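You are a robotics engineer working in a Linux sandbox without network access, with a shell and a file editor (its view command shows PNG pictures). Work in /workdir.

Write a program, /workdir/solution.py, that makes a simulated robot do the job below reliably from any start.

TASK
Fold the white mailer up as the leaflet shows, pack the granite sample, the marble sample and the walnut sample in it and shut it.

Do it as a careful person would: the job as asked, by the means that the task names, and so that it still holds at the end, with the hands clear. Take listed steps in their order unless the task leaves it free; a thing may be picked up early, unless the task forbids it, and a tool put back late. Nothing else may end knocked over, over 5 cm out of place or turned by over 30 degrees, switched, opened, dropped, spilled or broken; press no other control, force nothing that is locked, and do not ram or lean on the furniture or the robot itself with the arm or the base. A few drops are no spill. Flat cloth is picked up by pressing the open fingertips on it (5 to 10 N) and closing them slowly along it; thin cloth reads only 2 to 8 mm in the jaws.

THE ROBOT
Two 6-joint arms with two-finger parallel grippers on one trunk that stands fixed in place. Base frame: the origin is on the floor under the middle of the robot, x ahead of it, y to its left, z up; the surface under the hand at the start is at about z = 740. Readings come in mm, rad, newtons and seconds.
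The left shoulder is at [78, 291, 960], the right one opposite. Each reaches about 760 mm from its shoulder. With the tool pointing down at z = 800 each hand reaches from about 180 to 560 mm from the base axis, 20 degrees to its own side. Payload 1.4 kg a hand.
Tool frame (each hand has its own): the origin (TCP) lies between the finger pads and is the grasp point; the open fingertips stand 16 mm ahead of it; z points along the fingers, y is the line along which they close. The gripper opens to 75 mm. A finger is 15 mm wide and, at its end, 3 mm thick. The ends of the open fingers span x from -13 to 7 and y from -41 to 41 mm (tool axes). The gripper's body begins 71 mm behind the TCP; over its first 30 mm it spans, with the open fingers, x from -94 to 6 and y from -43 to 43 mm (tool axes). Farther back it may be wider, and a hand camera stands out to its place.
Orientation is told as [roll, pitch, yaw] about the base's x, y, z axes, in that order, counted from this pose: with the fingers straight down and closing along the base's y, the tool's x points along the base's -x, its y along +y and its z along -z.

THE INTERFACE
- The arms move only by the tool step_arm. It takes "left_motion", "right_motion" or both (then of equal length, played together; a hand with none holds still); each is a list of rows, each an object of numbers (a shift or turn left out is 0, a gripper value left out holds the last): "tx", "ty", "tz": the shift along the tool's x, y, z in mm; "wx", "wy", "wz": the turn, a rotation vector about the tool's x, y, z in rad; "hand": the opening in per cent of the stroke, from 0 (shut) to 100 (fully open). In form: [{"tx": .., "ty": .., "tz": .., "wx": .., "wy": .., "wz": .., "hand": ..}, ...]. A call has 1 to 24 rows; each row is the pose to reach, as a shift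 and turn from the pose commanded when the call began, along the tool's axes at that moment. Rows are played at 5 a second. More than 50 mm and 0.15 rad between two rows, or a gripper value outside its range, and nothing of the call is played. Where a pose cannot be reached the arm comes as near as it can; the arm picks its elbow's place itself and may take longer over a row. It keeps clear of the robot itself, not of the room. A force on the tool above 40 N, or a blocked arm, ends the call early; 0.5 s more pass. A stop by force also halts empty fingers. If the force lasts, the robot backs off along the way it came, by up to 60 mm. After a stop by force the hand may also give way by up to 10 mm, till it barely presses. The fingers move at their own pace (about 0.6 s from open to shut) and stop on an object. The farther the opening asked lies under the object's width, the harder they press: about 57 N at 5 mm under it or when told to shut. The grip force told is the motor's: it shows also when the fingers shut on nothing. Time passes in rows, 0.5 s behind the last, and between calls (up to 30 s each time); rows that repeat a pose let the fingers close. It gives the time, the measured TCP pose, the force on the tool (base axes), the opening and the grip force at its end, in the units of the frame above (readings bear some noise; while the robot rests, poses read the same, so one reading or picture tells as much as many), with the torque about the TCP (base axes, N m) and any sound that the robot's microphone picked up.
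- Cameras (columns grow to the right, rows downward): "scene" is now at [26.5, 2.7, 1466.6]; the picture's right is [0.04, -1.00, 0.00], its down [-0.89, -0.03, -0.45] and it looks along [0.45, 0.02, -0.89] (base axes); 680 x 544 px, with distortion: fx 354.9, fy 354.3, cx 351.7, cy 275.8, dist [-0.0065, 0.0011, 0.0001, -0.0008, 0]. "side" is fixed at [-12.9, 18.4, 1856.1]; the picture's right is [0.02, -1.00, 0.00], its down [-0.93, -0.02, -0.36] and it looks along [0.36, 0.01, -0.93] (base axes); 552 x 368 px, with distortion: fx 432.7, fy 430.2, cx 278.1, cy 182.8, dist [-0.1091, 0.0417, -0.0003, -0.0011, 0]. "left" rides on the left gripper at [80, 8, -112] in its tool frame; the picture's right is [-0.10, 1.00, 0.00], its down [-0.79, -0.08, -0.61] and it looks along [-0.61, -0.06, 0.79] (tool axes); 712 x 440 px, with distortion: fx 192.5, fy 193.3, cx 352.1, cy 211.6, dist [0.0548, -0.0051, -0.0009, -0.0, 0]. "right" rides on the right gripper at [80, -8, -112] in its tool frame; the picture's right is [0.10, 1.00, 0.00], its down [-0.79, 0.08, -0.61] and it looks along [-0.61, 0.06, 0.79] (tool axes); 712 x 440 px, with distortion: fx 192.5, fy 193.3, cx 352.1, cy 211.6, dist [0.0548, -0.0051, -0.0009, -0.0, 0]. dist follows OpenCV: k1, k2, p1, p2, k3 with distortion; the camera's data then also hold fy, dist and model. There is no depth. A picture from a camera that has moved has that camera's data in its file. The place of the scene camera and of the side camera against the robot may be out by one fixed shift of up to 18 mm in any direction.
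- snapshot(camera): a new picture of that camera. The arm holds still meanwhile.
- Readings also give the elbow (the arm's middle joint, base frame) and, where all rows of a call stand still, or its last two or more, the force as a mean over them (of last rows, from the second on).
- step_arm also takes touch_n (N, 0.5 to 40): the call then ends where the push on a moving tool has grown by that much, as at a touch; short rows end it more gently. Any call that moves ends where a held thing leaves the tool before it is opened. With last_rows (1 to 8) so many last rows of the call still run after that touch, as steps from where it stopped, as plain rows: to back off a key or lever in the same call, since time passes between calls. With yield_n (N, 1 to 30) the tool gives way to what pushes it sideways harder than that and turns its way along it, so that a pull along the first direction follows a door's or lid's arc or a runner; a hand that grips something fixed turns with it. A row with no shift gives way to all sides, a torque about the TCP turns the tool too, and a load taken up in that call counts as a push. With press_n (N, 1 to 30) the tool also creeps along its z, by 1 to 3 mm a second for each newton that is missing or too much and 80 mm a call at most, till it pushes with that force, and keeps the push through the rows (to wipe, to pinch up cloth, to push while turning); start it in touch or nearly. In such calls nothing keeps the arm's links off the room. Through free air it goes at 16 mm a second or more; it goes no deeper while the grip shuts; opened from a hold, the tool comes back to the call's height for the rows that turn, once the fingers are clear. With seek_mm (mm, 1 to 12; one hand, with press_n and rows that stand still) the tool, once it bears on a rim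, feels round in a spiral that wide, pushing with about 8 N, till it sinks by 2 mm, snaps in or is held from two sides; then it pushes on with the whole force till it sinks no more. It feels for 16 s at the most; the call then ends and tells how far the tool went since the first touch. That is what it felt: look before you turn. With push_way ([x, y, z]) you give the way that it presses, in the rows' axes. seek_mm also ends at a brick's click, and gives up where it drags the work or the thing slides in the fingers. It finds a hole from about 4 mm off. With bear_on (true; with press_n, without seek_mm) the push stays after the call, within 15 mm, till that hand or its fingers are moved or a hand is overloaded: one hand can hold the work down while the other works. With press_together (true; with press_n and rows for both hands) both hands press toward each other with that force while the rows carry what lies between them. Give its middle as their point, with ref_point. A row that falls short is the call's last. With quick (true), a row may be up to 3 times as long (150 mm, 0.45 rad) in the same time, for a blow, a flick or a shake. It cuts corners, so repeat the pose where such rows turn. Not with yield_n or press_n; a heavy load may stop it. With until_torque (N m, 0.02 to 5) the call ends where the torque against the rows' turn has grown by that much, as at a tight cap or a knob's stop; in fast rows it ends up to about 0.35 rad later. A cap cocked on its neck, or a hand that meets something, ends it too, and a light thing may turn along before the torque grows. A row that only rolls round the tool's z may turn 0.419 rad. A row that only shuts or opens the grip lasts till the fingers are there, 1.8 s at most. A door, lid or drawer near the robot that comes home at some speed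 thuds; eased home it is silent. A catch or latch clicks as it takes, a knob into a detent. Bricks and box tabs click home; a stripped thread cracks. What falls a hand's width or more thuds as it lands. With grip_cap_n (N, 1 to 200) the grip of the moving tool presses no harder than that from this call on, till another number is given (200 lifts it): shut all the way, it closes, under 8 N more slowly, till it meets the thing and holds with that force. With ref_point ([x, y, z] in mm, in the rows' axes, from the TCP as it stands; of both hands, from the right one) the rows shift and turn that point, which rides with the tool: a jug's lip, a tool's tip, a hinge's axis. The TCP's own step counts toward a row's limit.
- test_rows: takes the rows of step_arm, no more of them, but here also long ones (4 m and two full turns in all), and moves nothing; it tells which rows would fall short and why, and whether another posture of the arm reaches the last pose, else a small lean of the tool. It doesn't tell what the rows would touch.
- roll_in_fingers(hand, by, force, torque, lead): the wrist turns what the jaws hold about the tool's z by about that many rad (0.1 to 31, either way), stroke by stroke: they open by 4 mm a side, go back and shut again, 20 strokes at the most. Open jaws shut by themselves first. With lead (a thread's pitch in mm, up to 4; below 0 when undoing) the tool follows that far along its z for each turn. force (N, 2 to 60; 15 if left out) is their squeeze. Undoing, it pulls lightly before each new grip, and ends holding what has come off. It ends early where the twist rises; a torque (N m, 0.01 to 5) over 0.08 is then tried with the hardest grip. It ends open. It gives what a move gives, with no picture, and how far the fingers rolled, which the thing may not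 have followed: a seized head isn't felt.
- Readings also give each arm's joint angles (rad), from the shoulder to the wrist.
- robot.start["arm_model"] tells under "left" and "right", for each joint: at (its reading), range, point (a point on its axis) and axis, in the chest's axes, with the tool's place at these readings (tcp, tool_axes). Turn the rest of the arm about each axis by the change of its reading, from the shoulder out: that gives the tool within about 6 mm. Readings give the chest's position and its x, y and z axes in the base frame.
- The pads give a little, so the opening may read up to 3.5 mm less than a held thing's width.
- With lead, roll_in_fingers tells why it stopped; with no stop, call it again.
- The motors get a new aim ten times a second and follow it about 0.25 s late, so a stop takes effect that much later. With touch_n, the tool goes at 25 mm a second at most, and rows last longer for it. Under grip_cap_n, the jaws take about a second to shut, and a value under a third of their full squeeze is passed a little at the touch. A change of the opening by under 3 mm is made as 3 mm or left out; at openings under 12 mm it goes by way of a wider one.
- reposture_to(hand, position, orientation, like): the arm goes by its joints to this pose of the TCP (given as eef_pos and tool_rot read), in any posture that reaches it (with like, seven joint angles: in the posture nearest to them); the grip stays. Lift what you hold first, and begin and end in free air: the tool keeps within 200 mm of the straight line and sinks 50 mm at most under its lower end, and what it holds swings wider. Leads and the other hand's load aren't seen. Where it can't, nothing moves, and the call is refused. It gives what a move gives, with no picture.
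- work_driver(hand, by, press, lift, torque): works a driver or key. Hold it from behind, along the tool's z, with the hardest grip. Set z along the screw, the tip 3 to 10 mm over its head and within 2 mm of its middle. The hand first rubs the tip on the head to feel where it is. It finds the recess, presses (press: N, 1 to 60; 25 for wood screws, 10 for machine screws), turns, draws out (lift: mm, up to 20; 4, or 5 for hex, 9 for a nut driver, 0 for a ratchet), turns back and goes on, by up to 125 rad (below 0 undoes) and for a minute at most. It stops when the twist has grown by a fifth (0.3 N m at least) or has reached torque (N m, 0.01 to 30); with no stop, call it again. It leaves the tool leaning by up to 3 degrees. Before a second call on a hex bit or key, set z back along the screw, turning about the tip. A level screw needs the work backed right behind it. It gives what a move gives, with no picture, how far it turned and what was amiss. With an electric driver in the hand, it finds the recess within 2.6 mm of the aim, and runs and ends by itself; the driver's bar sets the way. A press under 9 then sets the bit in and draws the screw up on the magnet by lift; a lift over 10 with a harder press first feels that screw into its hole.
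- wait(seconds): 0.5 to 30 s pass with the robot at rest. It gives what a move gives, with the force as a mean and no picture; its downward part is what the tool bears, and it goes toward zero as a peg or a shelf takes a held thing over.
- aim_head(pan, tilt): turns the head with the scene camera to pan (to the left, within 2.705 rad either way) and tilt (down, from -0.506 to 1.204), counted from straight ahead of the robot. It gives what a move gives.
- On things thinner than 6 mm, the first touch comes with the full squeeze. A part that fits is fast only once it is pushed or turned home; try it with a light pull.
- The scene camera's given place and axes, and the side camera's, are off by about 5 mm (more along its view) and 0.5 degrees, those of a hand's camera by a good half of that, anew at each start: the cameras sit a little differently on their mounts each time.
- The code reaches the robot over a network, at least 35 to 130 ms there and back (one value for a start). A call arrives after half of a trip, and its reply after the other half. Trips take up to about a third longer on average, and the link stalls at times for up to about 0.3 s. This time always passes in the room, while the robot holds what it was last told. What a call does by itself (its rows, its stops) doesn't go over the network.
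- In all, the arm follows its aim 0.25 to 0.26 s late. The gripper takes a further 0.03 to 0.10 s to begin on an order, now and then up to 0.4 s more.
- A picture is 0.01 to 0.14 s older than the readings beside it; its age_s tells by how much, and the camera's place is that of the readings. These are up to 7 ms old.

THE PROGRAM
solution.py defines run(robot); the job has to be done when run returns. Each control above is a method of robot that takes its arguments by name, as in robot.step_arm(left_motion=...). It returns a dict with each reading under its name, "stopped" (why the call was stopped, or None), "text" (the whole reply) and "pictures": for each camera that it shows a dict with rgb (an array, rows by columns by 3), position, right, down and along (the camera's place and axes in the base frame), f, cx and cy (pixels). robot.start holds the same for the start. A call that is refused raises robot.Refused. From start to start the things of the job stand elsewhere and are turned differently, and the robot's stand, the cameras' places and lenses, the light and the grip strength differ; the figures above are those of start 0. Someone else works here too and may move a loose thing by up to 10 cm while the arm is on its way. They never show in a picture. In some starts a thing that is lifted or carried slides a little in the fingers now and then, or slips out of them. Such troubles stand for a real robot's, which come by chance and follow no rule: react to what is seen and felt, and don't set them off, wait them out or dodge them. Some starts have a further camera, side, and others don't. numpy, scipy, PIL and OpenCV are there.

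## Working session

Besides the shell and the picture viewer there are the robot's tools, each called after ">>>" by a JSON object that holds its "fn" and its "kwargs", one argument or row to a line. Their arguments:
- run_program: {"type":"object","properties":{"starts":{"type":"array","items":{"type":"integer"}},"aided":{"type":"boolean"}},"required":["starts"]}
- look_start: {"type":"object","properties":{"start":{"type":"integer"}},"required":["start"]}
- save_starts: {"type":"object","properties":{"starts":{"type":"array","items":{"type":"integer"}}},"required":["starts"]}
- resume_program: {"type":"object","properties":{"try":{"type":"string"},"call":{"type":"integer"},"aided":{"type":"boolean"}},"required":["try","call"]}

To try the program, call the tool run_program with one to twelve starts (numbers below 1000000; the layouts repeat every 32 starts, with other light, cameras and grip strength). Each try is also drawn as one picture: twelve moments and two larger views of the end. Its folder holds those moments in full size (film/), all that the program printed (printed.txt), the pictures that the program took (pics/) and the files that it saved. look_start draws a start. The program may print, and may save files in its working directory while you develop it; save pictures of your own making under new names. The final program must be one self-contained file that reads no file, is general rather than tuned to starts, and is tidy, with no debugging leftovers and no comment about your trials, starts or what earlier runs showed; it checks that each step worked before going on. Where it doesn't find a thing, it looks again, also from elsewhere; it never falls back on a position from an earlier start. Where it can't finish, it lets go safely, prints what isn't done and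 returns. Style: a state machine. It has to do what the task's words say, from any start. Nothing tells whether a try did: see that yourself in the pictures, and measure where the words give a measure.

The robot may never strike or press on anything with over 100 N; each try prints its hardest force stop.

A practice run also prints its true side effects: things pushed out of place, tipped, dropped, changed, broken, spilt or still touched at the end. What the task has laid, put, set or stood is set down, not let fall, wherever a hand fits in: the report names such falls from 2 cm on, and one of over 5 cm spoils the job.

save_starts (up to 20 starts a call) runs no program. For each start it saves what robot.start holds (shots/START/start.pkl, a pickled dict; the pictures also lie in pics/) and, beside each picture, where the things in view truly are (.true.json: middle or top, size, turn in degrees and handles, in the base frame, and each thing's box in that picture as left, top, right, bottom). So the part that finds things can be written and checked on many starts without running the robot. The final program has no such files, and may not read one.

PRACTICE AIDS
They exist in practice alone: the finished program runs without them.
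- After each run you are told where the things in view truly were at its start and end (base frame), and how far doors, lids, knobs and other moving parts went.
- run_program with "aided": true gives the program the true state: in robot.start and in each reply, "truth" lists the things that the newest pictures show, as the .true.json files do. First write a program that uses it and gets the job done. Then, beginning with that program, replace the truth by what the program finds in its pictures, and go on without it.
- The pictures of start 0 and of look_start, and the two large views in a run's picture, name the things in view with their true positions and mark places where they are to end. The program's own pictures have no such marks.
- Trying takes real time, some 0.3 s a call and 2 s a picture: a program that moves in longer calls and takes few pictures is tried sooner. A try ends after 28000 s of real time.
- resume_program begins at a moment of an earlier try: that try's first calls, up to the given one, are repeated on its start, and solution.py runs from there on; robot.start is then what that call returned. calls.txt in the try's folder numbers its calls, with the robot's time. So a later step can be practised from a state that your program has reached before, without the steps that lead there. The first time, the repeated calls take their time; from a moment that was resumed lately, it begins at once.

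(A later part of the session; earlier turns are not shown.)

```bash
cd /workdir; sed -n 900,1380p solution.py
```

```text
# A sample's middle, on the surface that it lies on, and the way (degrees) of its long side.
Sample = namedtuple("Sample", "p yaw")


def sample_looks(picture, mailer, grid, kind):
    """How much each point of a grid looks like that sample, how much like any thing, and whether it is seen."""
    dark, blue, green = tints(picture, mailer, grid)
    hue, card = green - blue / 3, covered(picture, mailer, grid, 1)  # wood and white have no hue
    if kind == "marble":
        own = ramp(hue, 0.025, 0.06) * ramp(blue, 0.1, 0.2) * np.where(card, ramp(dark, -0.15, 0), 1)
    elif kind == "walnut":
        own = ramp(-hue, 0.02, 0.05) * ramp(dark, -0.1, 0.15) * ramp(blue, 0.42, 0.3)
    else:
        grain = cv2.GaussianBlur(np.abs(picture.bright - cv2.medianBlur(picture.bright, 5)), (0, 0), 1.5)
        own = ramp(picture.from_above(grain, grid), 0.008, 0.03) * ramp(blue, 0.08, 0.18) * ramp(hue, 0.08, 0.04)
    thing = np.maximum(own, ramp(blue, 0.12, 0.24) * ~card)
    steep = np.linalg.norm(grid - picture.place, axis=-1) < 2.2 * (picture.place[2] - TABLE)
    return own, thing, (steep & picture.shows(grid) & ~covered(picture, mailer, grid, 0, 1)).astype(np.float32)


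def sample_shape(picture, sample, cell, size):
    """The sample as a picture shows it, in a square grid at half its height."""
    corners = SAMPLE_CORNERS @ turn(EZ, sample.yaw).T + sample.p
    rays = corners - picture.place
    flat = picture.place + rays * ((sample.p[2] + 9 - picture.place[2]) / rays[:, 2:]) - sample.p
    shape = np.zeros((size, size), np.uint8)
    outline = cv2.convexHull(((flat[:, 1::-1] / cell + size // 2) * 16).astype(np.int32))
    return cv2.fillConvexPoly(shape, outline, 1, shift=4).astype(np.float32)


def locate_sample(pictures, mailer, kind, near, reach=30):
    """The sample of that kind within reach of a place, and how sure that is (0 to 1)."""
    cell, half = 2.0, 32
    offsets = np.arange(-half - reach // 2, half + reach // 2 + 1) * cell
    grid = table_grid(near[0] + offsets, near[1] + offsets, near[2] + 9)
    looks = [sample_looks(picture, mailer, grid, kind) for picture in pictures]
    best = -np.inf, None, 0.0
    for yaw in range(0, 180, 4):
        score = own_sum = seen_sum = 0
        for picture, (own, thing, seen) in zip(pictures, looks):
            shape = sample_shape(picture, Sample(near, yaw), cell, 2 * half + 1)
            rim = cv2.dilate(shape, np.ones((9, 9))) - shape
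            score += cv2.matchTemplate((own / 2 + thing - 0.45) * seen, shape - rim, cv2.TM_CCORR)
            own_sum += cv2.matchTemplate(own * seen, shape - rim, cv2.TM_CCORR) / shape.sum()
            seen_sum += cv2.matchTemplate(seen, shape, cv2.TM_CCORR) / shape.sum()
        i, j = np.unravel_index(score.argmax(), score.shape)
        if score[i, j] > best[0]:
            found = Sample(vec(*grid[i + half, j + half, :2], near[2]), yaw)
            best = score[i, j], found, own_sum[i, j] / max(seen_sum[i, j], 0.8)
    return best[1:]


def search_sample(pictures, mailer, bench, kind, slack, vain):
    """The sample of that kind, wherever on the bench the pictures show it, or None.

    Places at the bench's rim count for less, and so do those where it has been looked for in vain.
    """
    def distrust(points):
        x, y, _ = np.moveaxis(points, -1, 0)
        rim = (bench.room(points) < 30) | (x < bench.front) | (x > 760) | (np.abs(y) > 525)
        return 0.18 * rim + 0.1 * sum(np.linalg.norm(points - place, axis=-1) < 45 for place in vain)

    grid = table_grid(MAP_X, MAP_Y, TABLE + 9)
    total, count = 0, 0
    for picture in pictures:
        own, _, seen = sample_looks(picture, mailer, grid, kind)
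        total, count = total + own * seen, count + seen
    own = total / np.maximum(count, 1)
    score = cv2.GaussianBlur(own, (0, 0), 3) - cv2.GaussianBlur(own, (0, 0), 9)
    beyond = grid[..., 0] - bench.front
    score *= (beyond > 15 - 40 * (bench.front < 210)) & (beyond < 600) & (np.abs(grid[..., 1]) < 560)
    score *= (bench.room(grid) > 0) * np.exp(-4 * distrust(grid))
    tried = []
    for _ in range(3):
        i, j = np.unravel_index(score.argmax(), score.shape)
        tried.append(locate_sample(pictures, mailer, kind, vec(MAP_X[i], MAP_Y[j], TABLE)))
        score *= np.linalg.norm(grid - grid[i, j], axis=-1) > 50
    sample, sure = max([(sample, sure - distrust(sample.p)) for sample, sure in tried], key=lambda pair: pair[1])
    return sample if sure + slack > (0.56 if kind == "granite" else 0.42) else None


# ---------------------------------------------------------------- a hand at the mailer

# Ways for a hand's camera to face, in the hand's axes.
OUTWARD, FORWARD = (1, 0, 0), (0, -1, 0)
HOLDING = -0.36, 0.3, -1


class Hand:
    """An arm's steps and moves in the mailer's axes, with X counted toward the arm's own side."""

    def __init__(self, job, arm):
        self.job, self.rig, self.arm, self.end = job, job.rig, arm, arm.name + " "
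        self.pinned = None

    @property
    def axes(self):
        return self.job.mailer.axes * [-self.arm.side, 1, 1]

    @property
    def other(self):
        return self.job.left if self is self.job.right else self.job.right

    @property
    def place(self):
        return (self.arm.pose().p - self.job.mailer.origin) @ self.axes

    def step(self, place, pointing, camera, grip=0.0, push=(0, 0, 0), mailer=None):
        mailer = mailer or self.job.mailer
        axes = mailer.axes * [-self.arm.side, 1, 1]
        turned = tool_axes(axes @ pointing, axes @ camera)
        return self.arm.leaned(Step(mailer.origin + axes @ place, turned, grip, axes @ push))

    def move(self, steps, speed, brace=None, **options):
        """Moves through the steps; the other hand, which holds the mailer, can brace it with a sideways force."""
        holder = self.other.arm
        braced = [] if brace is None else [(holder, holder.aim._replace(push=holder.aim.push * EZ + self.axes @ brace))]
        self.rig.move((self.arm, steps), *braced, speed=speed, **options)

    def swing(self, steps):
        self.rig.swing((self.arm, steps))

    def settle(self, tolerance=0.8):
        self.rig.settle(self.arm, tolerance=tolerance)

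    def aside(self):
        """The step beside the mailer from which the hand's camera sees all of it."""
        return self.step((235, -50, 130), (-0.3, 0.15, -1), (1, -0.7, 0), mailer=self.job.station)

    def abreast(self):
        """The step from which the camera sees, between the open fingers, how far the lid is down."""
        return self.step((235, 15, 120), (-0.4, 0, -1), OUTWARD, 75, mailer=self.job.station)

    def pin(self, place, pointing, camera, force, narrow=False):
        """Holds the mailer down with the shut fingertips; a narrow place is first sighted by this hand's camera."""
        turned = tool_axes(pointing, camera)
        touch = vec(*place) + EZ * max(abs(turned[2, 0]) * 6, abs(turned[2, 1]) * 2)
        over = vec(place[0], place[1] - 20 * (pointing[1] > 0.25), max(80, place[2] + 50))
        round_lid = [self.step((170, -85, 115), pointing, (1, -0.3, 0)), self.step((30, -55, 95), pointing, camera)]
        self.swing(round_lid * (pointing is HOLDING) + [self.step(over, pointing, camera)])
        self.job.confirm(*[self.arm] * narrow)
        self.move(self.step(touch + 6 * EZ, pointing, camera), 18)
        self.settle(1.5)
        self.pinned = self.step(touch - 2 * EZ, pointing, camera)
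        self.move([self.pinned, self.pinned._replace(push=-force * EZ)], 4)
        self.job.confirm(self.other.arm)

    def press(self, force):
        self.move(self.pinned._replace(push=-force * EZ), 4)

    def hover(self):
        """Lifts the holding fingertips just clear and makes room; they still keep the mailer from rising."""
        before, self.pinned = self.pinned, self.pinned._replace(p=self.pinned.p + self.axes @ (14, -4, 0))
        self.move([before, lifted(before, 6), lifted(self.pinned, 6)], 4)

    def unpin(self, shift):
        free = self.arm.aim._replace(push=np.zeros(3))
        away = self.arm.leaned(free._replace(p=free.p + self.axes @ shift))
        self.pinned = None
        self.move([free, lifted(free, 8), away], 15)

    def hold(self, place, force):
        """Holds the mailer down inside its walls, clear of the upright lid."""
        self.pin(place, HOLDING, OUTWARD, force)

    def leave(self):
        self.unpin((10, -30, 85))
        self.move(self.step((170, -85, 115), HOLDING, (1, -0.3, 0)), 25)
        self.swing(self.aside())


class Flap:
    """A flap that swings up from the bench, with the pad of one open finger at its free edge."""

    def __init__(self, hand, crease, outward, camera, pointing=None):
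        self.hand, self.crease, self.outward, self.camera = hand, vec(*crease, 0), vec(*outward, 0), camera
        self.pointing = -0.19 * self.outward - EZ if pointing is None else pointing
        closing = tool_axes(self.pointing, camera)[:, 1]
        self.offset = -14 * closing * np.sign(closing @ self.outward)

    def step(self, radius, angle, rise=0.0, inward=0.0, lift=0.0, behind=0.0):
        """The pad at a radius and angle from the crease, pushing toward the crease and round it."""
        along, normal = self.outward * cosd(angle) + EZ * sind(angle), EZ * cosd(angle) - self.outward * sind(angle)
        place = self.crease + along * radius - normal * behind + EZ * rise + self.offset
        return self.hand.step(place, self.pointing, self.camera, 28, normal * lift - along * inward)

    def pad(self):
        return self.hand.place - self.offset - self.crease

    def angle(self):
        return math.degrees(math.atan2(self.pad()[2], self.pad() @ self.outward))

    def engage(self, radius, force, rise=0.0):
        """Slides the pad along the bench against the edge and pushes on it. Gives the height of the bench."""
        hand, outside, first = self.hand, radius + 6, 7 if force > 10 else force
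        hand.swing(self.step(outside, 0, 60))
        hand.move(self.step(outside, 0, 8 + rise), 15)
        hand.settle()
        hand.move([self.step(outside, 0, rise), self.step(outside, 0, rise, lift=-7)], 3)
        height = self.pad()[2]
        lead = [self.step(outside, 0, height, first / 2, -4 - 0.6 * first)]
        for push in sorted({first, force}):
            hand.move(lead + [self.step(radius - 4, 0, height, push, -4 - 0.9 * push)], 3,
                      brace=self.outward * 0.6 * push)
            hand.move([self.step(radius - 4, 0, height, push, -push * share) for share in (0.9, 0.6, 0.3, 0)], 3)
            lead = []
        return height

    def loosen(self, radius):
        """Bends the flap up a little; its edge then rests high enough for the fingertip to get under it."""
        height = self.engage(radius, 9)
        self.hand.move([self.step(radius - 4, angle, height, 9, angle / 4.5) for angle in (0, 3.5, 7)], 2.5)
        self.hand.move([self.step(radius - 2, 5, height, 5, 1), self.step(radius + 3, 5, height),
                        self.step(radius + 10, 5, height)], 4, brace=np.zeros(3))

    def scoop(self, radius, force, lift, top, curl=0.0):
        """Raises the edge by the pad's friction, far enough for it to stay off the bench. False if it slipped."""
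        height = self.engage(radius, force)
        self.hand.move([self.step(radius - 4 - curl * (angle / top) ** 2.5, angle, height, force,
                                  lift * min(1, angle / 18)) for angle in np.linspace(0, top, 7)], 3)
        self.hand.rig.wait(4)
        held = self.pad() @ self.outward > (radius - curl) * cosd(top) - 20
        down = [self.step(radius - 2, 0.6 * top, 0, 0.6 * force, lift / 2), self.step(radius + 3, top / 2),
                self.step(radius + 15, top / 2)]
        self.hand.move((down if held else []) + [self.step(radius + 15, top / 2, 50)], 10, brace=np.zeros(3))
        return held


# ---------------------------------------------------------------- folding the tray

# Folded card springs back by some 40 per cent, so each crease is first bent well past its place.

EAR_WANTED = 90


def flatten(hand, step, angle, goal):
    """Presses a wall on, harder each time, till it lies at the goal angle, and keeps it there."""
    aim, force = goal - 3, 7
    for _ in range(6):
        hand.move(step(aim, force), 6)
        missing = goal - angle()
        if missing < 1.2:
            break
        aim, force = min(aim + 0.55 * missing, goal + 10), min(force + 0.6 * missing, 20)
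    hand.rig.wait(7)


def fold_front_wall(job, again):
    worker, holder = job.right, job.left
    holder.pin((10, 18, 3), (-0.7, -0.1, -1), (0.7, -1, 0), 22)
    if job.fold("front") < 4:
        flap = Flap(worker, (35, -61.5), (0, -1), OUTWARD, (0.01 - 0.02 * again, 0.19 + 0.02 * again, -1))
        flap.loosen(63.2)
        if not flap.scoop(63.2, 12 + min(again, 3), 4, 24):
            raise Trouble("the front wall slipped off the finger")
        job.expect({"front": 7})
        job.confirm(worker.arm)
    flap, start = Flap(worker, (80, -61.5), (0, -1), OUTWARD, (-0.3, 0.25, -1)), job.fold("front")
    if start < 18:
        height = flap.engage(62, 7, 2)
        worker.move([flap.step(59, angle, height, 7, min(5, angle / 3)) for angle in (0, 5, 10, 15, 22, 30)], 4)
    else:
        worker.swing(flap.step(76, start - 10, 40))
        worker.move([flap.step(76, start - 10, 2), flap.step(55, start - 6, 2)], 8)
    worker.move([flap.step(radius, angle, 2, inward, lift, behind) for radius, angle, inward, lift, behind
                 in ((58, 45, 5, 5, 0), (56, 60, 2, 4.5, 0), (53, 75, 0, 4, 2), (50, 90, 0, 4, 2))
                 if angle > min(start, 89)], 6)

    def over(angle, force):
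        return flap.step(50, angle, 2, 0, force, 2)

    worker.move([over(angle, 4) for angle in (105, 120, 135, 145)], 6, brace=-EY)
    flatten(worker, over, flap.angle, 155 + 3 * min(again, 2))
    worker.move([over(angle, 0) for angle in (145, 120, 100, 84)] + [flap.step(70, 84), flap.step(100, 84)], 12)
    job.expect({"front": 92, "left front ear": -30, "right front ear": -30})
    worker.swing(worker.aside())
    holder.unpin((20, 0, 90))
    holder.swing(holder.aside())


def wing_grip(hand, reach, fold, grip, back=0.0, lift=0.0):
    """The fingers astride the right wing, which stands at that fold while the back wall stands at its own."""
    raised, crease, outward = turn(EX, back), vec(0, 61.5, 1.5), vec(cosd(fold), 0, sind(fold))
    twist = 0.36 * back
    place = raised @ (vec(97, 198, 1.5) + outward * reach - crease) + crease
    return hand.step(place, raised @ (-outward * cosd(twist) + EY * (0.05 - sind(twist))),
                     raised @ (outward * sind(twist) - EY * cosd(twist)), grip, raised @ EZ * lift)


def raise_wing(job):
    """Bends the right wing up from the bench and brings the open fingers round it."""
    worker = job.right

    def spatula(X, Z, push=(0, 0, 0)):
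        place = vec(X, 198, Z) + 20 * vec(-sind(26), 0, cosd(26))
        return worker.step(place, (-cosd(26), 0.05, -sind(26)), FORWARD, 40, push)

    if job.fold("right wing") > 25:
        worker.swing(wing_grip(worker, 105, 36, 34))
        worker.move(wing_grip(worker, 44, 36, 34), 10)
        return
    for force in (8, 10):
        if job.fold("right wing") < 7:
            Flap(worker, (97, 195), (1, 0), FORWARD).scoop(55, force, 3, 42)
            job.look([doubt("right wing", 0, 35)], [worker.arm])
    if job.fold("right wing") < 5:
        raise Trouble("the wing slipped off the finger")
    worker.swing(spatula(175, 50))
    worker.move(spatula(165, 9), 12)
    worker.settle()
    worker.move([spatula(162, 3, (0, 0, -1.5)), spatula(140, 3, (-1, 0, -1.5))], 5)
    worker.move([spatula(97 + 43 * cosd(angle), 3 + 43 * sind(angle), 2.5 * vec(-sind(angle), 0, cosd(angle)))
                 for angle in (10, 25, 40, 55, 62)], 6)
    job.rig.wait(5)
    worker.move(wing_grip(worker, 44, 50, 34), 8)
    job.expect({"right wing": 33})


def lift_lid(job, again):
    """Starts the back wall's fold, with the lid's right wing for a handle."""
    worker, holder = job.right, job.left
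    holder.pin((45, 185, 3), (-0.3, 0.3, -1), (1, -0.7, 0), 20)
    raise_wing(job)
    worker.move([wing_grip(worker, 44, 32, 24), wing_grip(worker, 24, 32, 16)], 7)
    holder.unpin((0, -45, 70))
    holder.pin((10, -12, 3), (-0.5, 0.05, -1), OUTWARD, 20)
    worker.move([wing_grip(worker, 24, 32, 0)] * 3, 25, grip_cap_n=6 + 3 * min(again, 2))
    worker.move([wing_grip(worker, 24, 32 - back / 6, 0, back, min(3, back / 5)) for back in (7, 15, 30)], 6)
    worker.move([wing_grip(worker, 24, 32 - back / 6, 0, back, 2) for back in (45, 60, 75, 88)], 9)
    job.rig.wait(4)
    worker.move([wing_grip(worker, 24, 17, 0, back) for back in (75, 60, 50)] + [wing_grip(worker, 24, 17, 30, 50)] * 2
                + [wing_grip(worker, 85, 17, 30, 50)], 14, grip_cap_n=200)
    job.expect({"back": 47, "right wing": 28})
    holder.unpin((60, 0, 90))
    job.rig.swing((holder.arm, holder.aside()), (worker.arm, worker.aside()))


def fold_back_wall(job, again):
    """Pushes the lid over from behind, then slides down to the back wall and presses that."""
    worker, holder, level, steep = job.right, job.left, (-1, 0.15, -0.62), (-0.6, 0, -1)

    def behind(X, radius, angle, force=0.0, gap=8, pointing=level):
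        along, normal = vec(0, cosd(angle), sind(angle)), vec(0, -sind(angle), cosd(angle))
        return worker.step(vec(X, 61.5, 1.5) + along * radius - normal * gap, pointing, FORWARD, 0, normal * force)

    def angle_now():
        _, Y, Z = worker.place - (0, 61.5, 1.5)
        return math.degrees(math.atan2(Z, Y) + math.asin(6 / math.hypot(Y, Z)))

    holder.pin((166, -25, 3), (-0.7, 0, -1), FORWARD, 24)
    start = max(min(job.fold("back") - 21, 60), 10)
    worker.swing(behind(190, 160, start))
    worker.move(behind(80, 160, start), 25)
    worker.move([behind(80, 162, angle, 1.6 * np.clip((angle - 40) / 50, 0, 1))
                 for angle in (27, 42, 60, 75, 90, 105, 120) if angle > start], 10)
    worker.move([behind(78, 130, 130, 1.8, 8, (-0.8, 0.05, -0.8)), behind(75, 85, 132, 2.8, 7, steep),
                 behind(72, 50, 135, 4, 7, steep), behind(72, 50, 145, 4, 6, steep)], 8)
    flatten(worker, lambda angle, force: behind(72, 50, angle, force, 6, steep), angle_now, 155 + 3 * min(again, 2))
    worker.move([behind(72, 50, 145, 0, 7, steep), behind(72, 50, 132, 0, 7, steep), behind(75, 85, 130, 0, 8, steep),
                 behind(78, 130, 128, 0, 8, (-0.8, 0.05, -0.8))]
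                + [behind(80, 162, angle) for angle in (120, 100, 85, 75)] + [behind(200, 150, 75)], 14)
    job.expect({"back": 91, "left back ear": -25, "right back ear": -25})
    worker.swing(worker.aside())
    holder.unpin((40, 0, 100))
    holder.swing(holder.aside())


def ear_pose(yaw, roll=0.0):
    return vec(-cosd(yaw), sind(yaw), -1.1), vec(-sind(yaw + roll), -cosd(yaw + roll), 0)


def start_front_ear(hand):
    """Swings a front ear part way, straddled and pushed low down, so that its wall stays where it is."""
    def straddle(angle, grip, gap=0.0, force=0.0, Z=14):
        along, normal = vec(cosd(angle), sind(angle), 0), vec(-sind(angle), cosd(angle), 0)
        roll = min(angle, angle / 2)
        turned = tool_axes(-0.35 * along + (0.16 + (angle - roll) / 150) * normal - EZ, (cosd(roll), sind(roll), 0))
        closing = turned[:, 1] * np.sign(turned[:, 1] @ normal)
        place = vec(105, -61.5, Z) + along * 46 - normal * (1.5 + gap + 6 * sind(angle - roll)) + closing * grip / 2
        return hand.step(place, turned[:, 2], turned[:, 0], grip, normal * force)

    hand.swing(straddle(-22, 64, 31, Z=85))
    hand.move(straddle(-22, 64, 31), 15)
    hand.move([straddle(-18, 40, 10), straddle(-8, 30, 0, 1.5)]
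              + [straddle(angle, 30, 0, 2.5) for angle in (10, 25, 40, 55)], 8)
    hand.rig.wait(3)
    hand.move([straddle(40, 30, 6), straddle(28, 36, 16), straddle(28, 36, 16, Z=80)], 14)


def fold_ear(hand, wall, peak):
    way = -1 if wall == "front" else 1

    def behind(angle, gap=0.0, force=0.0, reach=44, rise=0):
        up, inward = vec(0, way * cosd(88), sind(88)), vec(0, -way * sind(88), cosd(88))
        along, normal = EX * cosd(angle) + inward * sind(angle), inward * cosd(angle) - EX * sind(angle)
        yaws, roll = ([-15, 5, 28], 0) if wall == "front" else ([-5, 8, 38], 25)
        pose = ear_pose(np.interp(angle, [0, 60, 150], yaws), np.interp(angle, [90, 150], [0, roll]))
        gap += 1.5 + np.abs(normal @ tool_axes(*pose)) @ [6, 2, 0]
        place = vec(105, way * 61.5, 1.5 + rise) + up * 15 + along * reach - normal * gap
        return hand.step(place, *pose, 0, normal * force)

    if wall == "front":
        if hand.job.fold(hand.end + "front ear") < 20:
            start_front_ear(hand)
        hand.swing(behind(0, 18, reach=80, rise=50))
        hand.move([behind(0, 18, reach=72), behind(0, 16, reach=46)], 15)
        hand.move([behind(angle, 0, 2) for angle in (15, 30, 45, 60)], 8)
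    else:
        Y = 82 - 57 * sind(min(hand.job.fold(hand.end + "back ear"), -20))  # no farther back: the leaflet may be near
        hand.swing(hand.step((170, Y, 85), *ear_pose(0)))
        hand.move(hand.step((136, Y, 16), *ear_pose(0)), 15)
        hand.move([hand.step((146, 84, 16), *ear_pose(-10))]
                  + [behind(angle, 0, 2.5 * min(1, (angle + 20) / 30)) for angle in (0, 15, 30, 45, 60)], 8)
    hand.move([behind(angle, 0, 2) for angle in (75, 90, 105, 120, 132, 143, peak)], 8)
    hand.rig.wait(6)
    hand.move([behind(angle) for angle in (140, 125, 105, 88)] + [behind(75, 10), behind(70, 45, rise=40)], 14)
    hand.job.expect({f"{hand.end}{wall} ear": 90, wall: 82})


def fold_ears(worker, again):
    job, holder = worker.job, worker.other
    holder.hold((30, -12, 3), 22)
    for wall in ("front", "back"):
        if job.fold(f"{worker.end}{wall} ear") < EAR_WANTED:
            fold_ear(worker, wall, 155 + 4 * min(again, 2))
    worker.swing(worker.aside())
    holder.leave()


def square_walls(job, again):
    """Pushes the front and back walls nearly upright; past upright, they would be in the side wall's way."""
    worker, holder, extra = job.right, job.left, 2 * np.clip(again - job.tries["left side"], 0, 2)
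    holder.hold((30, -12, 3), 22)
    pose = (-0.7, 0.2, -1), (1, -0.7, 0)
    worker.swing(worker.step((95, -105, 100), *pose))
    worker.move(worker.step((85, -92, 55), *pose), 10)
    worker.settle()
    worker.move(worker.step((85, -71.5 + extra, 55), *pose), 5)
    job.rig.wait(2)
    worker.move([worker.step(place, *pose) for place in ((85, -100, 55), (190, -100, 110))], 15)
    pose = (-1, 0.15, -0.62), FORWARD
    worker.swing(worker.step((220, 40, 150), *pose))
    worker.move([worker.step((X, 150, 150), *pose) for X in (200, 80)], 25)
    worker.move(worker.step((80, 75 - 2 * extra, 150), *pose), 12)
    job.rig.wait(2)
    worker.move([worker.step((X, 120, 150), *pose) for X in (80, 200)], 15)
    job.expect({"front": 88, "back": 89})
    worker.swing(worker.aside())
    holder.leave()


def side_folds(end, *angles):
    return dict(zip((end + "outer", end + "top", end + "inner"), angles))


def locked_folds(end):
    return side_folds(end, 90, 90, 90) | {end + "front ear": 90, end + "back ear": 90}


def side_done(job, end):
    """Both tabs were heard to click home; or the wall has been pressed home three times and is seen to stay."""
    standing = all(job.fold(name) > 70 for name in locked_folds(end))
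    return job.clicks[end + "side"] > 1 or job.tries[end + "side"] > 2 and standing


def side_curled(job, end):
    """The side wall has been rolled over, and has sprung back."""
    return job.fold(end + "top") + job.fold(end + "inner") > 60 and not side_done(job, end)


def side_step(hand, X, Z, pitch, grip=0.0, push=(0, 0, 0)):
    """The upper fingertip at a place by the side wall, with the fingers pointing in and down by the pitch."""
    place = vec(X, -12, Z) - vec(-sind(pitch), 0, cosd(pitch)) * grip / 2
    return hand.step(place, (-cosd(pitch), 0.5 * sind(pitch) ** 2, -sind(pitch)), FORWARD, grip, push)


def rolling(hand, angle, pitch, grip, force):
    """The upper fingertip on the side wall's inner half, which has come over by that angle."""
    top = min(angle - 10, 88)
    return side_step(hand, 108.3 - 6.7 * sind(top) - 47 * sind(angle) + 3 * cosd(angle),
```

```bash
cd /workdir; sed -n 1380,1820p solution.py
```

```text
    return side_step(hand, 108.3 - 6.7 * sind(top) - 47 * sind(angle) + 3 * cosd(angle),
                     64.5 + 6.7 * cosd(top) + 47 * cosd(angle) + 3 * sind(angle), pitch, grip,
                     -force * vec(cosd(angle), 0, sind(angle)))


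def raise_flat_side(worker):
    """Lifts a side wall's strip by its far end and sweeps it up and over the ears."""
    job = worker.job

    def raising(angle, pitch=35, grip=0):
        return side_step(worker, 108.3 + 108 * cosd(angle) + 2 * sind(angle), 1.5 + 108 * sind(angle) - 2 * cosd(angle),
                         pitch, grip, 1.5 * vec(-sind(angle), 0, cosd(angle)))

    for force in (5, 6.5):
        if job.fold(worker.end + "top") < 9:
            Flap(worker, (108.3, -10), (1, 0), FORWARD).scoop(133, force, 1.2, 38, 15)
            job.look([doubt(worker.end + "top", 0, 45)], [worker.arm])
    if job.fold(worker.end + "top") < 7:
        raise Trouble("the side wall slipped off the finger")
    worker.swing(side_step(worker, 265, 60, 35))
    worker.move([side_step(worker, X, 6, 35) for X in (255, 226)], 10)
    worker.move([raising(10), raising(20), raising(35), raising(50, 38, 20), raising(65, 48, 50), raising(80, 60, 75),
                 raising(95, 72, 75), raising(108, 84, 75)], 9)
    worker.move([rolling(worker, 55, 88, 75, 3)] + [rolling(worker, angle, 90, 75, 3) for angle in (70, 85, 100)]
                + [rolling(worker, 115, 90, 72, 2.5)], 6)


def raise_curled_side(worker):
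    """Stands up a side wall that has sprung back with the lower finger, then brings the upper one down on it."""
    def under(angle, radius=54, force=4.0, pitch=None, grip=75, rise=0):
        pitch = pitch or np.interp(angle, [25, 50], [26, 35])
        X, Z = 108.3 + radius * cosd(angle) + 3 * sind(angle), max(radius * sind(angle) - 3 * cosd(angle), 3) + rise
        return side_step(worker, X - grip * sind(pitch), Z + grip * cosd(pitch), pitch, grip,
                         force * vec(-sind(angle), 0, cosd(angle)))

    start = np.clip(worker.job.fold(worker.end + "outer") - 12, 0, 60)
    worker.swing(under(0, 105, 0, rise=60))
    worker.move([under(0, 100, 0, rise=4), under(start, 75, 0)], 12)
    worker.settle()
    worker.move([under(start, 56, 0)] + [under(angle) for angle in range(15, 91, 15) if angle > start], 5)
    worker.move([under(90, pitch=55, grip=69), under(90, 52, 3, 70, 62), rolling(worker, 100, 80, 58, 0),
                 rolling(worker, 115, 90, 56, 2)], 5)


def lock_side(worker):
    """Pinches the double wall, draws its inner half down till the tabs click into the floor, and presses them home."""
    def upright(X, Z, grip, outward=0.0, down=0.0):
        return worker.step((X, -12, Z), (0, 0.5, -1), FORWARD, grip, (outward, 0, -down))

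    worker.move([upright(109.8 - grip / 2, Z, grip) for Z, grip in ((22, 34), (12, 36), (10, 36))], 4)
    worker.settle()
    worker.move([upright(109.8 - grip / 2, Z, grip) for Z, grip in ((10.5, 28), (11, 20), (12, 14))], 4)
    for force in (4, 6, 3, 5):
        worker.move([upright(105.3, 13, 5)] * 4, 4, grip_cap_n=30)
        if worker.rig.clicks > 1:
            break
        worker.other.press(10)
        worker.move([upright(105.3, 13, 5, force)] * 2 + [upright(107, 13, 13, force), upright(108, 12, 16, force),
                                                          upright(108, 8, 16, force, force)], 2, grip_cap_n=6)
        worker.move([upright(105.3, 8, 16), upright(105.3, 13, 16)], 3)
    worker.move([upright(105.3, Z, grip) for Z, grip in ((12, 14), (12, 24), (30, 36), (90, 36))]
                + [upright(105, Z, 0) for Z in (90, 77)], 10, grip_cap_n=200)
    worker.settle()
    worker.move([upright(104.5, Z, 0, 0, force) for Z, force in ((68, 3), (67, 22), (67, 22), (68, 0), (100, 0))], 4)


def roll_side(worker, again):
    """Stands a side wall up, rolls its inner half over the ears and locks it."""
    job, holder, end = worker.job, worker.other, worker.end
    job.finished.discard("square walls")
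    holder.hold((50, -15, 3), 22)
    if side_curled(job, end):
        raise_curled_side(worker)
    else:
        raise_flat_side(worker)
    worker.move([rolling(worker, 125, 90, 56, 2), rolling(worker, 140, 90, 42, 1), rolling(worker, 155, 90, 31, 0)], 5)
    holder.hover()
    lock_side(worker)
    job.expect(locked_folds(end) | {"front": 90, "back": 90})
    worker.swing(worker.aside())
    holder.leave()


def flatten_wing(job, again):
    """Bends the right wing back, out of the right side wall's way."""
    worker, holder = job.right, job.left

    def before(angle, force=0.0, gap=0, reach=38, Z=104):
        along, normal = vec(cosd(angle), -sind(angle), 0), vec(sind(angle), cosd(angle), 0)
        yaw = np.interp(angle, [-45, 40], [35, 60])
        return worker.step(vec(97, 61.5, Z) + along * reach - normal * (4 + gap), (-cosd(yaw), sind(yaw), -0.75),
                           (cosd(yaw), -sind(yaw), 0), 0, normal * force)

    holder.hold((12, -15, 3), 25)
    worker.swing(before(45, 0, 25, 80, 130))
    worker.move(before(45, 0, 12), 15)
    worker.move([before(30, 1), before(10, 3), before(-10, 4), before(-30, 4), before(-50 - 8 * min(again, 1), 4)], 7)
    job.rig.wait(5)
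    worker.move([before(-25), before(0), before(15, 0, 15), before(15, 0, 25, 90, 120)], 14)
    job.expect({"right wing": -3})
    worker.swing(worker.aside())
    holder.leave()


# ---------------------------------------------------------------- folding the lid

def middle_of_load(hand):
    """A place on the packed sample that lies nearest to the middle of the box."""
    places = [place * [-hand.arm.side, 1, 1] for place in hand.job.packed.values()]
    return min(places, key=lambda place: abs(place[0] - 10)) + (4, -20, 18)


def fold_tuck_flap(job, again):
    """Pinches the tuck flap from the side and rolls it over; the lid gives way backward meanwhile."""
    worker, holder, rest = job.right, job.left, job.fold("tuck")

    def astride(fold, lid, grip=0, away=0):
        along = vec(0, -sind(lid + fold), cosd(lid + fold))
        place = vec(68, 61.5 - 120 * sind(lid), 64.5 + 120 * cosd(lid)) + along * 22 + vec(1, -0.15, -0.1) * away
        return worker.step(place, -EX * cosd(28) - along * sind(28), -along, grip)

    holder.hold(middle_of_load(holder), 25)
    rest, lid = max(rest, 0), np.clip(job.fold("back") + job.fold("lid") - 90, -10, 5)
    worker.swing(astride(rest, lid, 50, 100))
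    worker.move(astride(rest, lid, 50), 15)
    worker.move([astride(rest, lid)] * 3, 25, grip_cap_n=200)
    worker.move([astride(fold, -0.27 * fold) for fold in (15, 30, 45, 60, 75, 90, 100, 112 + 5 * min(again, 1))
                 if fold > rest], 8)
    job.rig.wait(5)
    worker.move([astride(90, -20), astride(68, -8)], 12)
    worker.move([astride(64, -4), astride(64, -4, 30), astride(64, -4, 30), astride(64, -4, 30, 100)], 14)
    job.expect({"tuck": 62, "lid": -5})
    worker.swing(worker.aside())
    holder.leave()


def fold_wing(worker, again):
    job, holder = worker.job, worker.other

    def behind(angle, force=0.0, gap=0, reach=36):
        along, normal = vec(cosd(angle), -sind(angle), 0), vec(-sind(angle), -cosd(angle), 0)
        yaw = np.interp(angle, [0, 90, 168], [0, 15, 48])
        pointing, camera = vec(-cosd(yaw), sind(yaw), -math.tan(math.pi / 6)), vec(-sind(yaw), -cosd(yaw), 0)
        place = vec(97, 61.5, 104) + along * reach - normal * (1.5 + gap + 6 * abs(camera @ normal))
        return worker.step(place, pointing, camera, 0, normal * force)

    holder.hold(middle_of_load(holder), 25)
    worker.swing(behind(0, 0, 34, 110))
    worker.move([behind(0, 0, 26), behind(0, 0, 10)], 15)
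    worker.move([behind(0, 2), behind(15, 4.5), behind(30, 5), behind(45, 4)], 6)
    worker.move([behind(angle, 3.5) for angle in (60, 75, 90, 105, 120, 135, 150, 160, 172 + 5 * min(again, 2))], 8)
    job.rig.wait(7)
    worker.move([behind(angle) for angle in (150, 130, 110, 95)] + [behind(90, 0, 60)], 14)
    job.expect({worker.end + "wing": 94, "lid": -9})
    worker.swing(worker.aside())
    holder.leave()


def shut_lid(job, again):
    """Tips the lid forward, takes lid and tuck flap between the fingers and steers the flap behind the front wall."""
    worker, holder = job.right, job.left

    def behind(lid, force=0.0, gap=0, X=40):
        along, normal = vec(0, -sind(lid), cosd(lid)), vec(0, cosd(lid), sind(lid))
        place = vec(X, 61.5, 64.5) + along * 104 + normal * (8 + gap)
        return worker.step(place, (-1, 0.15, -0.62), FORWARD, 0, -normal * force)

    def astride(lid, tuck, reach=28, away=0, slack=0, effort=1):
        lean, flap = np.interp(lid, [35, 70], [12, 38]), lid + tuck
        crease, along = vec(-10, 61.5 - 120 * sind(lid), 64.5 + 120 * cosd(lid)), vec(0, -sind(flap), cosd(flap))
        flap_normal, lid_normal, closing = (vec(0, cosd(angle), sind(angle)) for angle in (flap, lid, lean))
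        pointing = unit(vec(-0.4, sind(lean), -cosd(lean)))
        grip = (reach * sind(tuck) + 1.5 - 1.5 * cosd(tuck)) / cosd(lid - lean)
        place = crease + along * reach + 1.5 * flap_normal + closing * grip / 2 - pointing * away
        push = -effort * (flap_normal * np.clip((tuck - 66) / 7, 0, 6) + 2 * lid_normal)
        return worker.step(place, pointing, OUTWARD, grip + slack, push)

    def on_top(lid, force):
        place = vec(-10, 61.5 - 100 * sind(lid), 67 + 100 * cosd(lid)) - 30 * vec(0, cosd(30), sind(30))
        return worker.step(place, (-0.4, sind(30), -cosd(30)), OUTWARD, 60, -force * EZ)

    holder.pin((105, -15, 66), (-0.65, 0.1, -1), FORWARD, 22, narrow=True)
    if job.fold("lid") < 25:
        start = min(job.fold("back") + job.fold("lid") - 94, -12)
        worker.swing(behind(start, 0, 15, 200))
        worker.move(behind(start, 0, 15), 25)
        worker.move([behind(0, 1), behind(15, 3), behind(30, 3), behind(45, 2.5), behind(65, 2.5)], 10)
        job.rig.wait(4)
        worker.move([behind(50), behind(30), behind(25, 0, 20)], 14)
        job.expect({"lid": 36})
        worker.move(astride(36, 70, 28, 50, 24, 0), 25)
    else:
        worker.swing([worker.step((150, -60, 200), (-0.4, 0.2, -1), OUTWARD), astride(36, 70, 28, 50, 24, 0)])
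    job.confirm(worker.arm)
    lid, tuck = np.clip(job.fold("lid"), 36, 56), np.clip(job.fold("tuck"), 70, 85)
    worker.move([astride(lid, tuck, 28, away, 24, 0) for away in (40, 0)]
                + [astride(max(lid, angle), bend, 28, 0, slack) for angle, bend, slack
                   in ((38, 85, 14), (42, 100, 6), (48, 110, 0), (54, 114, 0), (60, 114, 0), (66, 112, 0))]
                + [astride(73, 106, 24)], 6)
    worker.move([on_top(76, 2), on_top(80, 3)], 5)
    holder.unpin((25, 0, 40))
    worker.move([on_top(83, 4), on_top(90, 8), on_top(90, 16), on_top(90, 16)], 5)
    job.rig.wait(5)
    worker.move([on_top(90, 0), on_top(40, 0), astride(36, 70, 28, 50, 24, 0)], 8)
    job.expect({"lid": 90, "tuck": 88, "left wing": 91, "right wing": 91})
    job.stand_back()


def press_lid(job, again):
    """Presses a lid home that stands ajar with its tuck flap in."""
    hand = job.hands[1 - again % 2]
    hand.pin((0, -40, 66), (-0.3, 0.2, -1), OUTWARD, 16)
    job.rig.wait(3)
    hand.unpin((0, 0, 60))
    hand.swing(hand.aside())


# ---------------------------------------------------------------- sliding things over the bench

PIVOT = vec(0, 60, 0)
OUTLINE = EDGE_PLACE[EDGE_CUT][::4] * [1, 1, 0]

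# Inner corners of the blank's outline: a fingertip's place there, and the ways (degrees) between which it can push.
NOTCHES = [(vec(X * sx, Y, 0), 90 + (middle - 90) * sx, spread) for sx in (-1, 1) for X, Y, middle, spread
           in ((169, -67, 135, 45), (169, 67, 225, 45), (119, 128, 198, 68), (98, 246, 215, 35))]


def driven(way):
    """The steps of a way, pulling against the friction that pressing on a thing brings."""
    return [step._replace(push=4.8 * unit(after.p - before.p))
            for before, step, after in zip(way[:1] + way, way, way[1:] + way[-1:])]


def slide(rig, arm, way):
    """Presses the fingertips on a thing and draws it along the steps, which are on its top."""
    rig.move((arm, lifted(way[0], 8)), speed=15)
    rig.settle(arm, tolerance=1.5)
    rig.move((arm, [lifted(way[0], 4)] * 8), press_n=8)
    rig.move((arm, [lifted(step, 4) for step in driven(way)]), speed=50, press_n=8)
    rig.settle(arm, tolerance=3, press_n=8)
    arm.trim = np.zeros(3)
    rig.move((arm, [lifted(way[-1], height) for height in (4, 20, 55)]), speed=15)
    rig.anchor(arm)


def outline(mailer):
    """Points round the part of the mailer that lies on the bench."""
    turns, shifts = mailer.frames()
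    panels = EDGE_PANEL[EDGE_CUT][::4]
    return np.einsum("nij,nj->ni", turns[panels], OUTLINE) + shifts[panels]


def choose_station(bench, flat):
    """Where the mailer is worked on, with the lid away from the robot.

    A flat blank needs bench under the finger that lifts its front wall; far out, it is turned to keep the arms apart.
    """
    x = max(382, bench.front + (153 if flat else 78))
    places = [Mailer(x, y, -90 + (x - 382) / 9) for y in range(-10, -61, -5)]
    return max(places, key=lambda place: min(bench.room(outline(place)).min(), 25) + place.pose[1] / 10)


def stations_between(corners, spacing):
    """Poses (x, y of the pivot, yaw) along straight legs through the corners."""
    poses = [corners[0]]
    for a, b in zip(corners, corners[1:]):
        count = math.ceil((np.linalg.norm((b - a)[:2]) + 2 * abs(b - a)[2]) / spacing)
        poses += [a + (b - a) * k / count for k in range(1, count + 1)]
    return np.array(poses)


def swept(poses, points):
    """Base-frame places of points (from the pivot, in the mailer's axes) at each of these poses."""
    turned = np.exp(1j * np.radians(poses[:, 2:])) * (points[:, 0] + 1j * points[:, 1])
    return np.stack([turned.real + poses[:, :1], turned.imag + poses[:, 1:2]], -1)


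def plan_route(job):
    """The mailer's poses on its way to the station, turning where there is room for it."""
    mailer, bench = job.mailer, job.bench
    start, goal = (vec(*place.at(*PIVOT)[:2], place.pose[2]) for place in (mailer, job.station))
    points, spin = mailer.local(outline(mailer)) - PIVOT, wrap(goal[2] - start[2])
    samples = vec(*[sample.p[:2] for sample in job.samples.values()]).reshape(-1, 2)

    def cost(corners):
        poses = stations_between(corners, 30)
        rim = swept(poses, points)
        middle = swept(poses, vec(0, 15, 0)[None] - PIVOT)[:, 0]
        harm = (3 * np.maximum(20 - bench.room(rim).min(1), 0)
                + 2 * np.maximum(max(bench.front - 38, 170) - rim[..., 0].min(1), 0)
                + np.maximum(max(bench.front + 100, 320) - middle[:, 0], 0) + np.maximum(middle[:, 0] - 500, 0) / 2)
        in_the_way = cdist(samples, rim.reshape(-1, 2)).min(1) < 65
        return harm.sum() + 10 * len(poses) + 25 * in_the_way.sum() + 20 * len(corners)

    routes = []
    for end in (start[2] + spin, start[2] + spin - math.copysign(360, spin))[:1 + (abs(spin) > 110)]:
        routes.append([start, vec(*goal[:2], end)])
        for x in range(400, 581, 20) if abs(spin) > 10 else ():
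            for y in range(-220, 101, 20):
                routes += [[start, vec(x, y, start[2]), vec(x, y, end), vec(*goal[:2], end)],
                           [start, vec(x, y, (start[2] + end) / 2), vec(*goal[:2], end)]]
    return [Mailer(*(pose[:2] - (turn(EZ, pose[2]) @ PIVOT)[:2]), pose[2], mailer.folds)
            for pose in stations_between(min(routes, key=cost), 8)]


def upright_way(arm, line):
    return [arm.leaned(Step(p, tool_axes((0, -0.08 * arm.side, -1), (-0.4, arm.side, 0))), 55) for p in line]


def facing(notch, other):
    """By how many degrees the way to another notch lies inside the ways in which a notch can be pushed."""
    X, Y, _ = other[0] - notch[0]
    return notch[2] - abs(wrap(math.degrees(math.atan2(Y, X)) - notch[1]))


def shoving_ways(job, route):
    """For each arm, the steps of a fingertip that comes into a notch, rides in it and leaves it; or None."""
    def way(arm, notch, places):
        seat, outside = notch[0], notch[0] - 14 * turn(EZ, notch[1]) @ EX
        return upright_way(arm, [places[0].at(*outside), *(place.at(*seat) for place in places),
                                 places[-1].at(*outside)])

    def usable(arm, step):
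        return (step.p[0] > job.bench.front + 20 and job.bench.room(step.p) > 10
                and arm.reaches(step) and arm.reaches(lifted(step, 55))
                and all(math.dist(step.p, sample.p) > 62 for sample in job.samples.values()))

    def options(arm):
        keys = [route[round(k)] for k in np.linspace(0, len(route) - 1, 5)]
        for notch in NOTCHES:
            steps = way(arm, notch, keys)
            if all(usable(arm, step) for step in steps):
                yield notch, [arm.skeleton(step) for step in steps], max(step.R[2, 2] for step in steps)

    best = -np.inf, None
    for (left, left_arm, left_lean), (right, right_arm, right_lean) in product(*map(options, job.rig.arms)):
        spare = min(facing(left, right), facing(right, left), 20)
        merit = spare + math.dist(left[0], right[0]) / 20 - 100 * max(left_lean, right_lean)
        if spare > -5 and merit > best[0] and min(cdist(*arms).min() for arms in zip(left_arm, right_arm)) > 165:
            best = merit, (left, right)
    return best[1] and {arm: way(arm, notch, route) for arm, notch in zip(job.rig.arms, best[1])}


def shove_blank(job, ways):
    """Shoves the flat blank along, caught between two fingertips that slide lightly over the bench."""
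    rig = job.rig
    rig.move(*[(arm, lifted(way[0], 8)) for arm, way in ways.items()], speed=15)
    rig.settle(*ways, tolerance=1.5)
    rig.move(*[(arm, [lifted(way[0], 1)] * 10) for arm, way in ways.items()], press_n=2)
    rig.move(*[(arm, [lifted(step, 1) for step in way[:-1]]) for arm, way in ways.items()], speed=7, press_n=2)
    rig.settle(*ways, tolerance=2, limit=20, press_n=2)
    for arm in ways:
        arm.trim = np.zeros(3)
    rig.move(*[(arm, [lifted(way[-2], 1), lifted(way[-1], 6), lifted(way[-1], 55)]) for arm, way in ways.items()],
             speed=10)
    rig.anchor(*ways)


def leading_ways(job, route):
    """For one of the arms, the steps of open fingers astride the front wall; or None."""
    for tilt in (0.1, 0.5):
        for hand in job.hands:
            way = [Step(place.at(-50 * hand.arm.side, -58, 46),
                        place.axes @ tool_axes((tilt * hand.arm.side, -0.08, -1), (-hand.arm.side, 0, 0)), 34)
                   for place in route]
            if all(hand.arm.reaches(lifted(step, height)) for step in way for height in (0, 55)):
                return {hand.arm: way}
    return None


def lead_box(job, ways):
    """Draws the mailer along by its front wall."""
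    rig, ((arm, way),) = job.rig, ways.items()
    rig.move((arm, way[0]), speed=12)
    rig.settle(arm)
    held = [lifted(step, 2)._replace(grip=0) for step in way]
    rig.move((arm, [way[0]._replace(grip=0)] * 6 + held), speed=8, grip_cap_n=25)
    rig.settle(arm, tolerance=1.5)
    rig.move((arm, [way[-1]._replace(grip=0)] + [way[-1]] * 3 + [lifted(way[-1], 55)]), speed=12, grip_cap_n=200)


def tug_mailer(job):
    """Draws the mailer, by a fingertip on its floor, toward where the hands can get a better hold of it."""
    start = job.mailer.at(0, 0, 4)
    shift = vec(max(job.bench.front + 215, 430), -job.mailer.axes[1, 1] * 70, start[2]) - start
    line = np.linspace(start, start + unit(shift) * min(np.linalg.norm(shift), 90), 12) + 30 * unit(shift)
    arm = job.rig.left if line[0][1] > 0 else job.rig.right
    way = upright_way(arm, line)
    job.rig.swing((arm, lifted(way[0], 55)))
    slide(job.rig, arm, way)
    job.mailer.pose[:2] += (line[-1] - line[0])[:2]


def move_mailer(job, again):
    """Moves the mailer along its route, as far as the hands can go without letting go."""
    find_ways, follow = (shoving_ways, shove_blank) if job.fold("front") < 45 else (leading_ways, lead_box)
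    route = plan_route(job)
    while not (ways := find_ways(job, route)) and len(route) > 3:
        route = route[:len(route) * 3 // 4]
    if ways:
        job.rig.swing(*[(arm, lifted(way[0], 55)) for arm, way in ways.items()])
        job.confirm()
        follow(job, ways)
        job.mailer = route[-1]
    elif job.fold("front") < 45:
        tug_mailer(job)
    else:
        raise Trouble("the mailer is out of reach")
    job.stand_back()


# ---------------------------------------------------------------- samples

# Areas (X from, to, Y from, to, in the mailer's axes) where the hands work close over the bench.
WORK_AREAS = (-300, 300, -150, 110), (-190, 190, 110, 320), (0, 290, 170, 310)
SLOTS = -51, 0, 51


def arm_for(job, sample):
    return job.rig.left if sample.p[1] > job.mailer.pose[1] else job.rig.right


def sample_grip(sample, end, grip, height=0.0):
    """The fingers across a sample, leaning toward one end of it, where the camera is."""
    along = end * vec(cosd(sample.yaw), sind(sample.yaw), 0)
    return Step(sample.p + along * 8 + EZ * (8 + height), tool_axes(-along * sind(25) - EZ * cosd(25), along), grip)


def end_to_grip(arm, sample):
    """The end from which the arm can take the sample, or None."""
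    ends = [end for end in (1, -1)
            if all(arm.reaches(sample_grip(sample, end, 0, height), 0.15) for height in (0, 50))]
    return max(ends, key=lambda end: joint_room(arm.solve(sample_grip(sample, end, 0))), default=None)


def free_room(job, route, points):
    """How far points on the bench are from the mailer's route and from where the hands will work."""
    room = cdist(points[:, :2], np.vstack([outline(place) for place in route[::3] + route[-1:]])[:, :2]).min(1) - 15
    for station in (job.station, choose_station(job.bench, flat=False)):
        X, Y, _ = station.local(points).T
        for left, right, near, far in WORK_AREAS:
```

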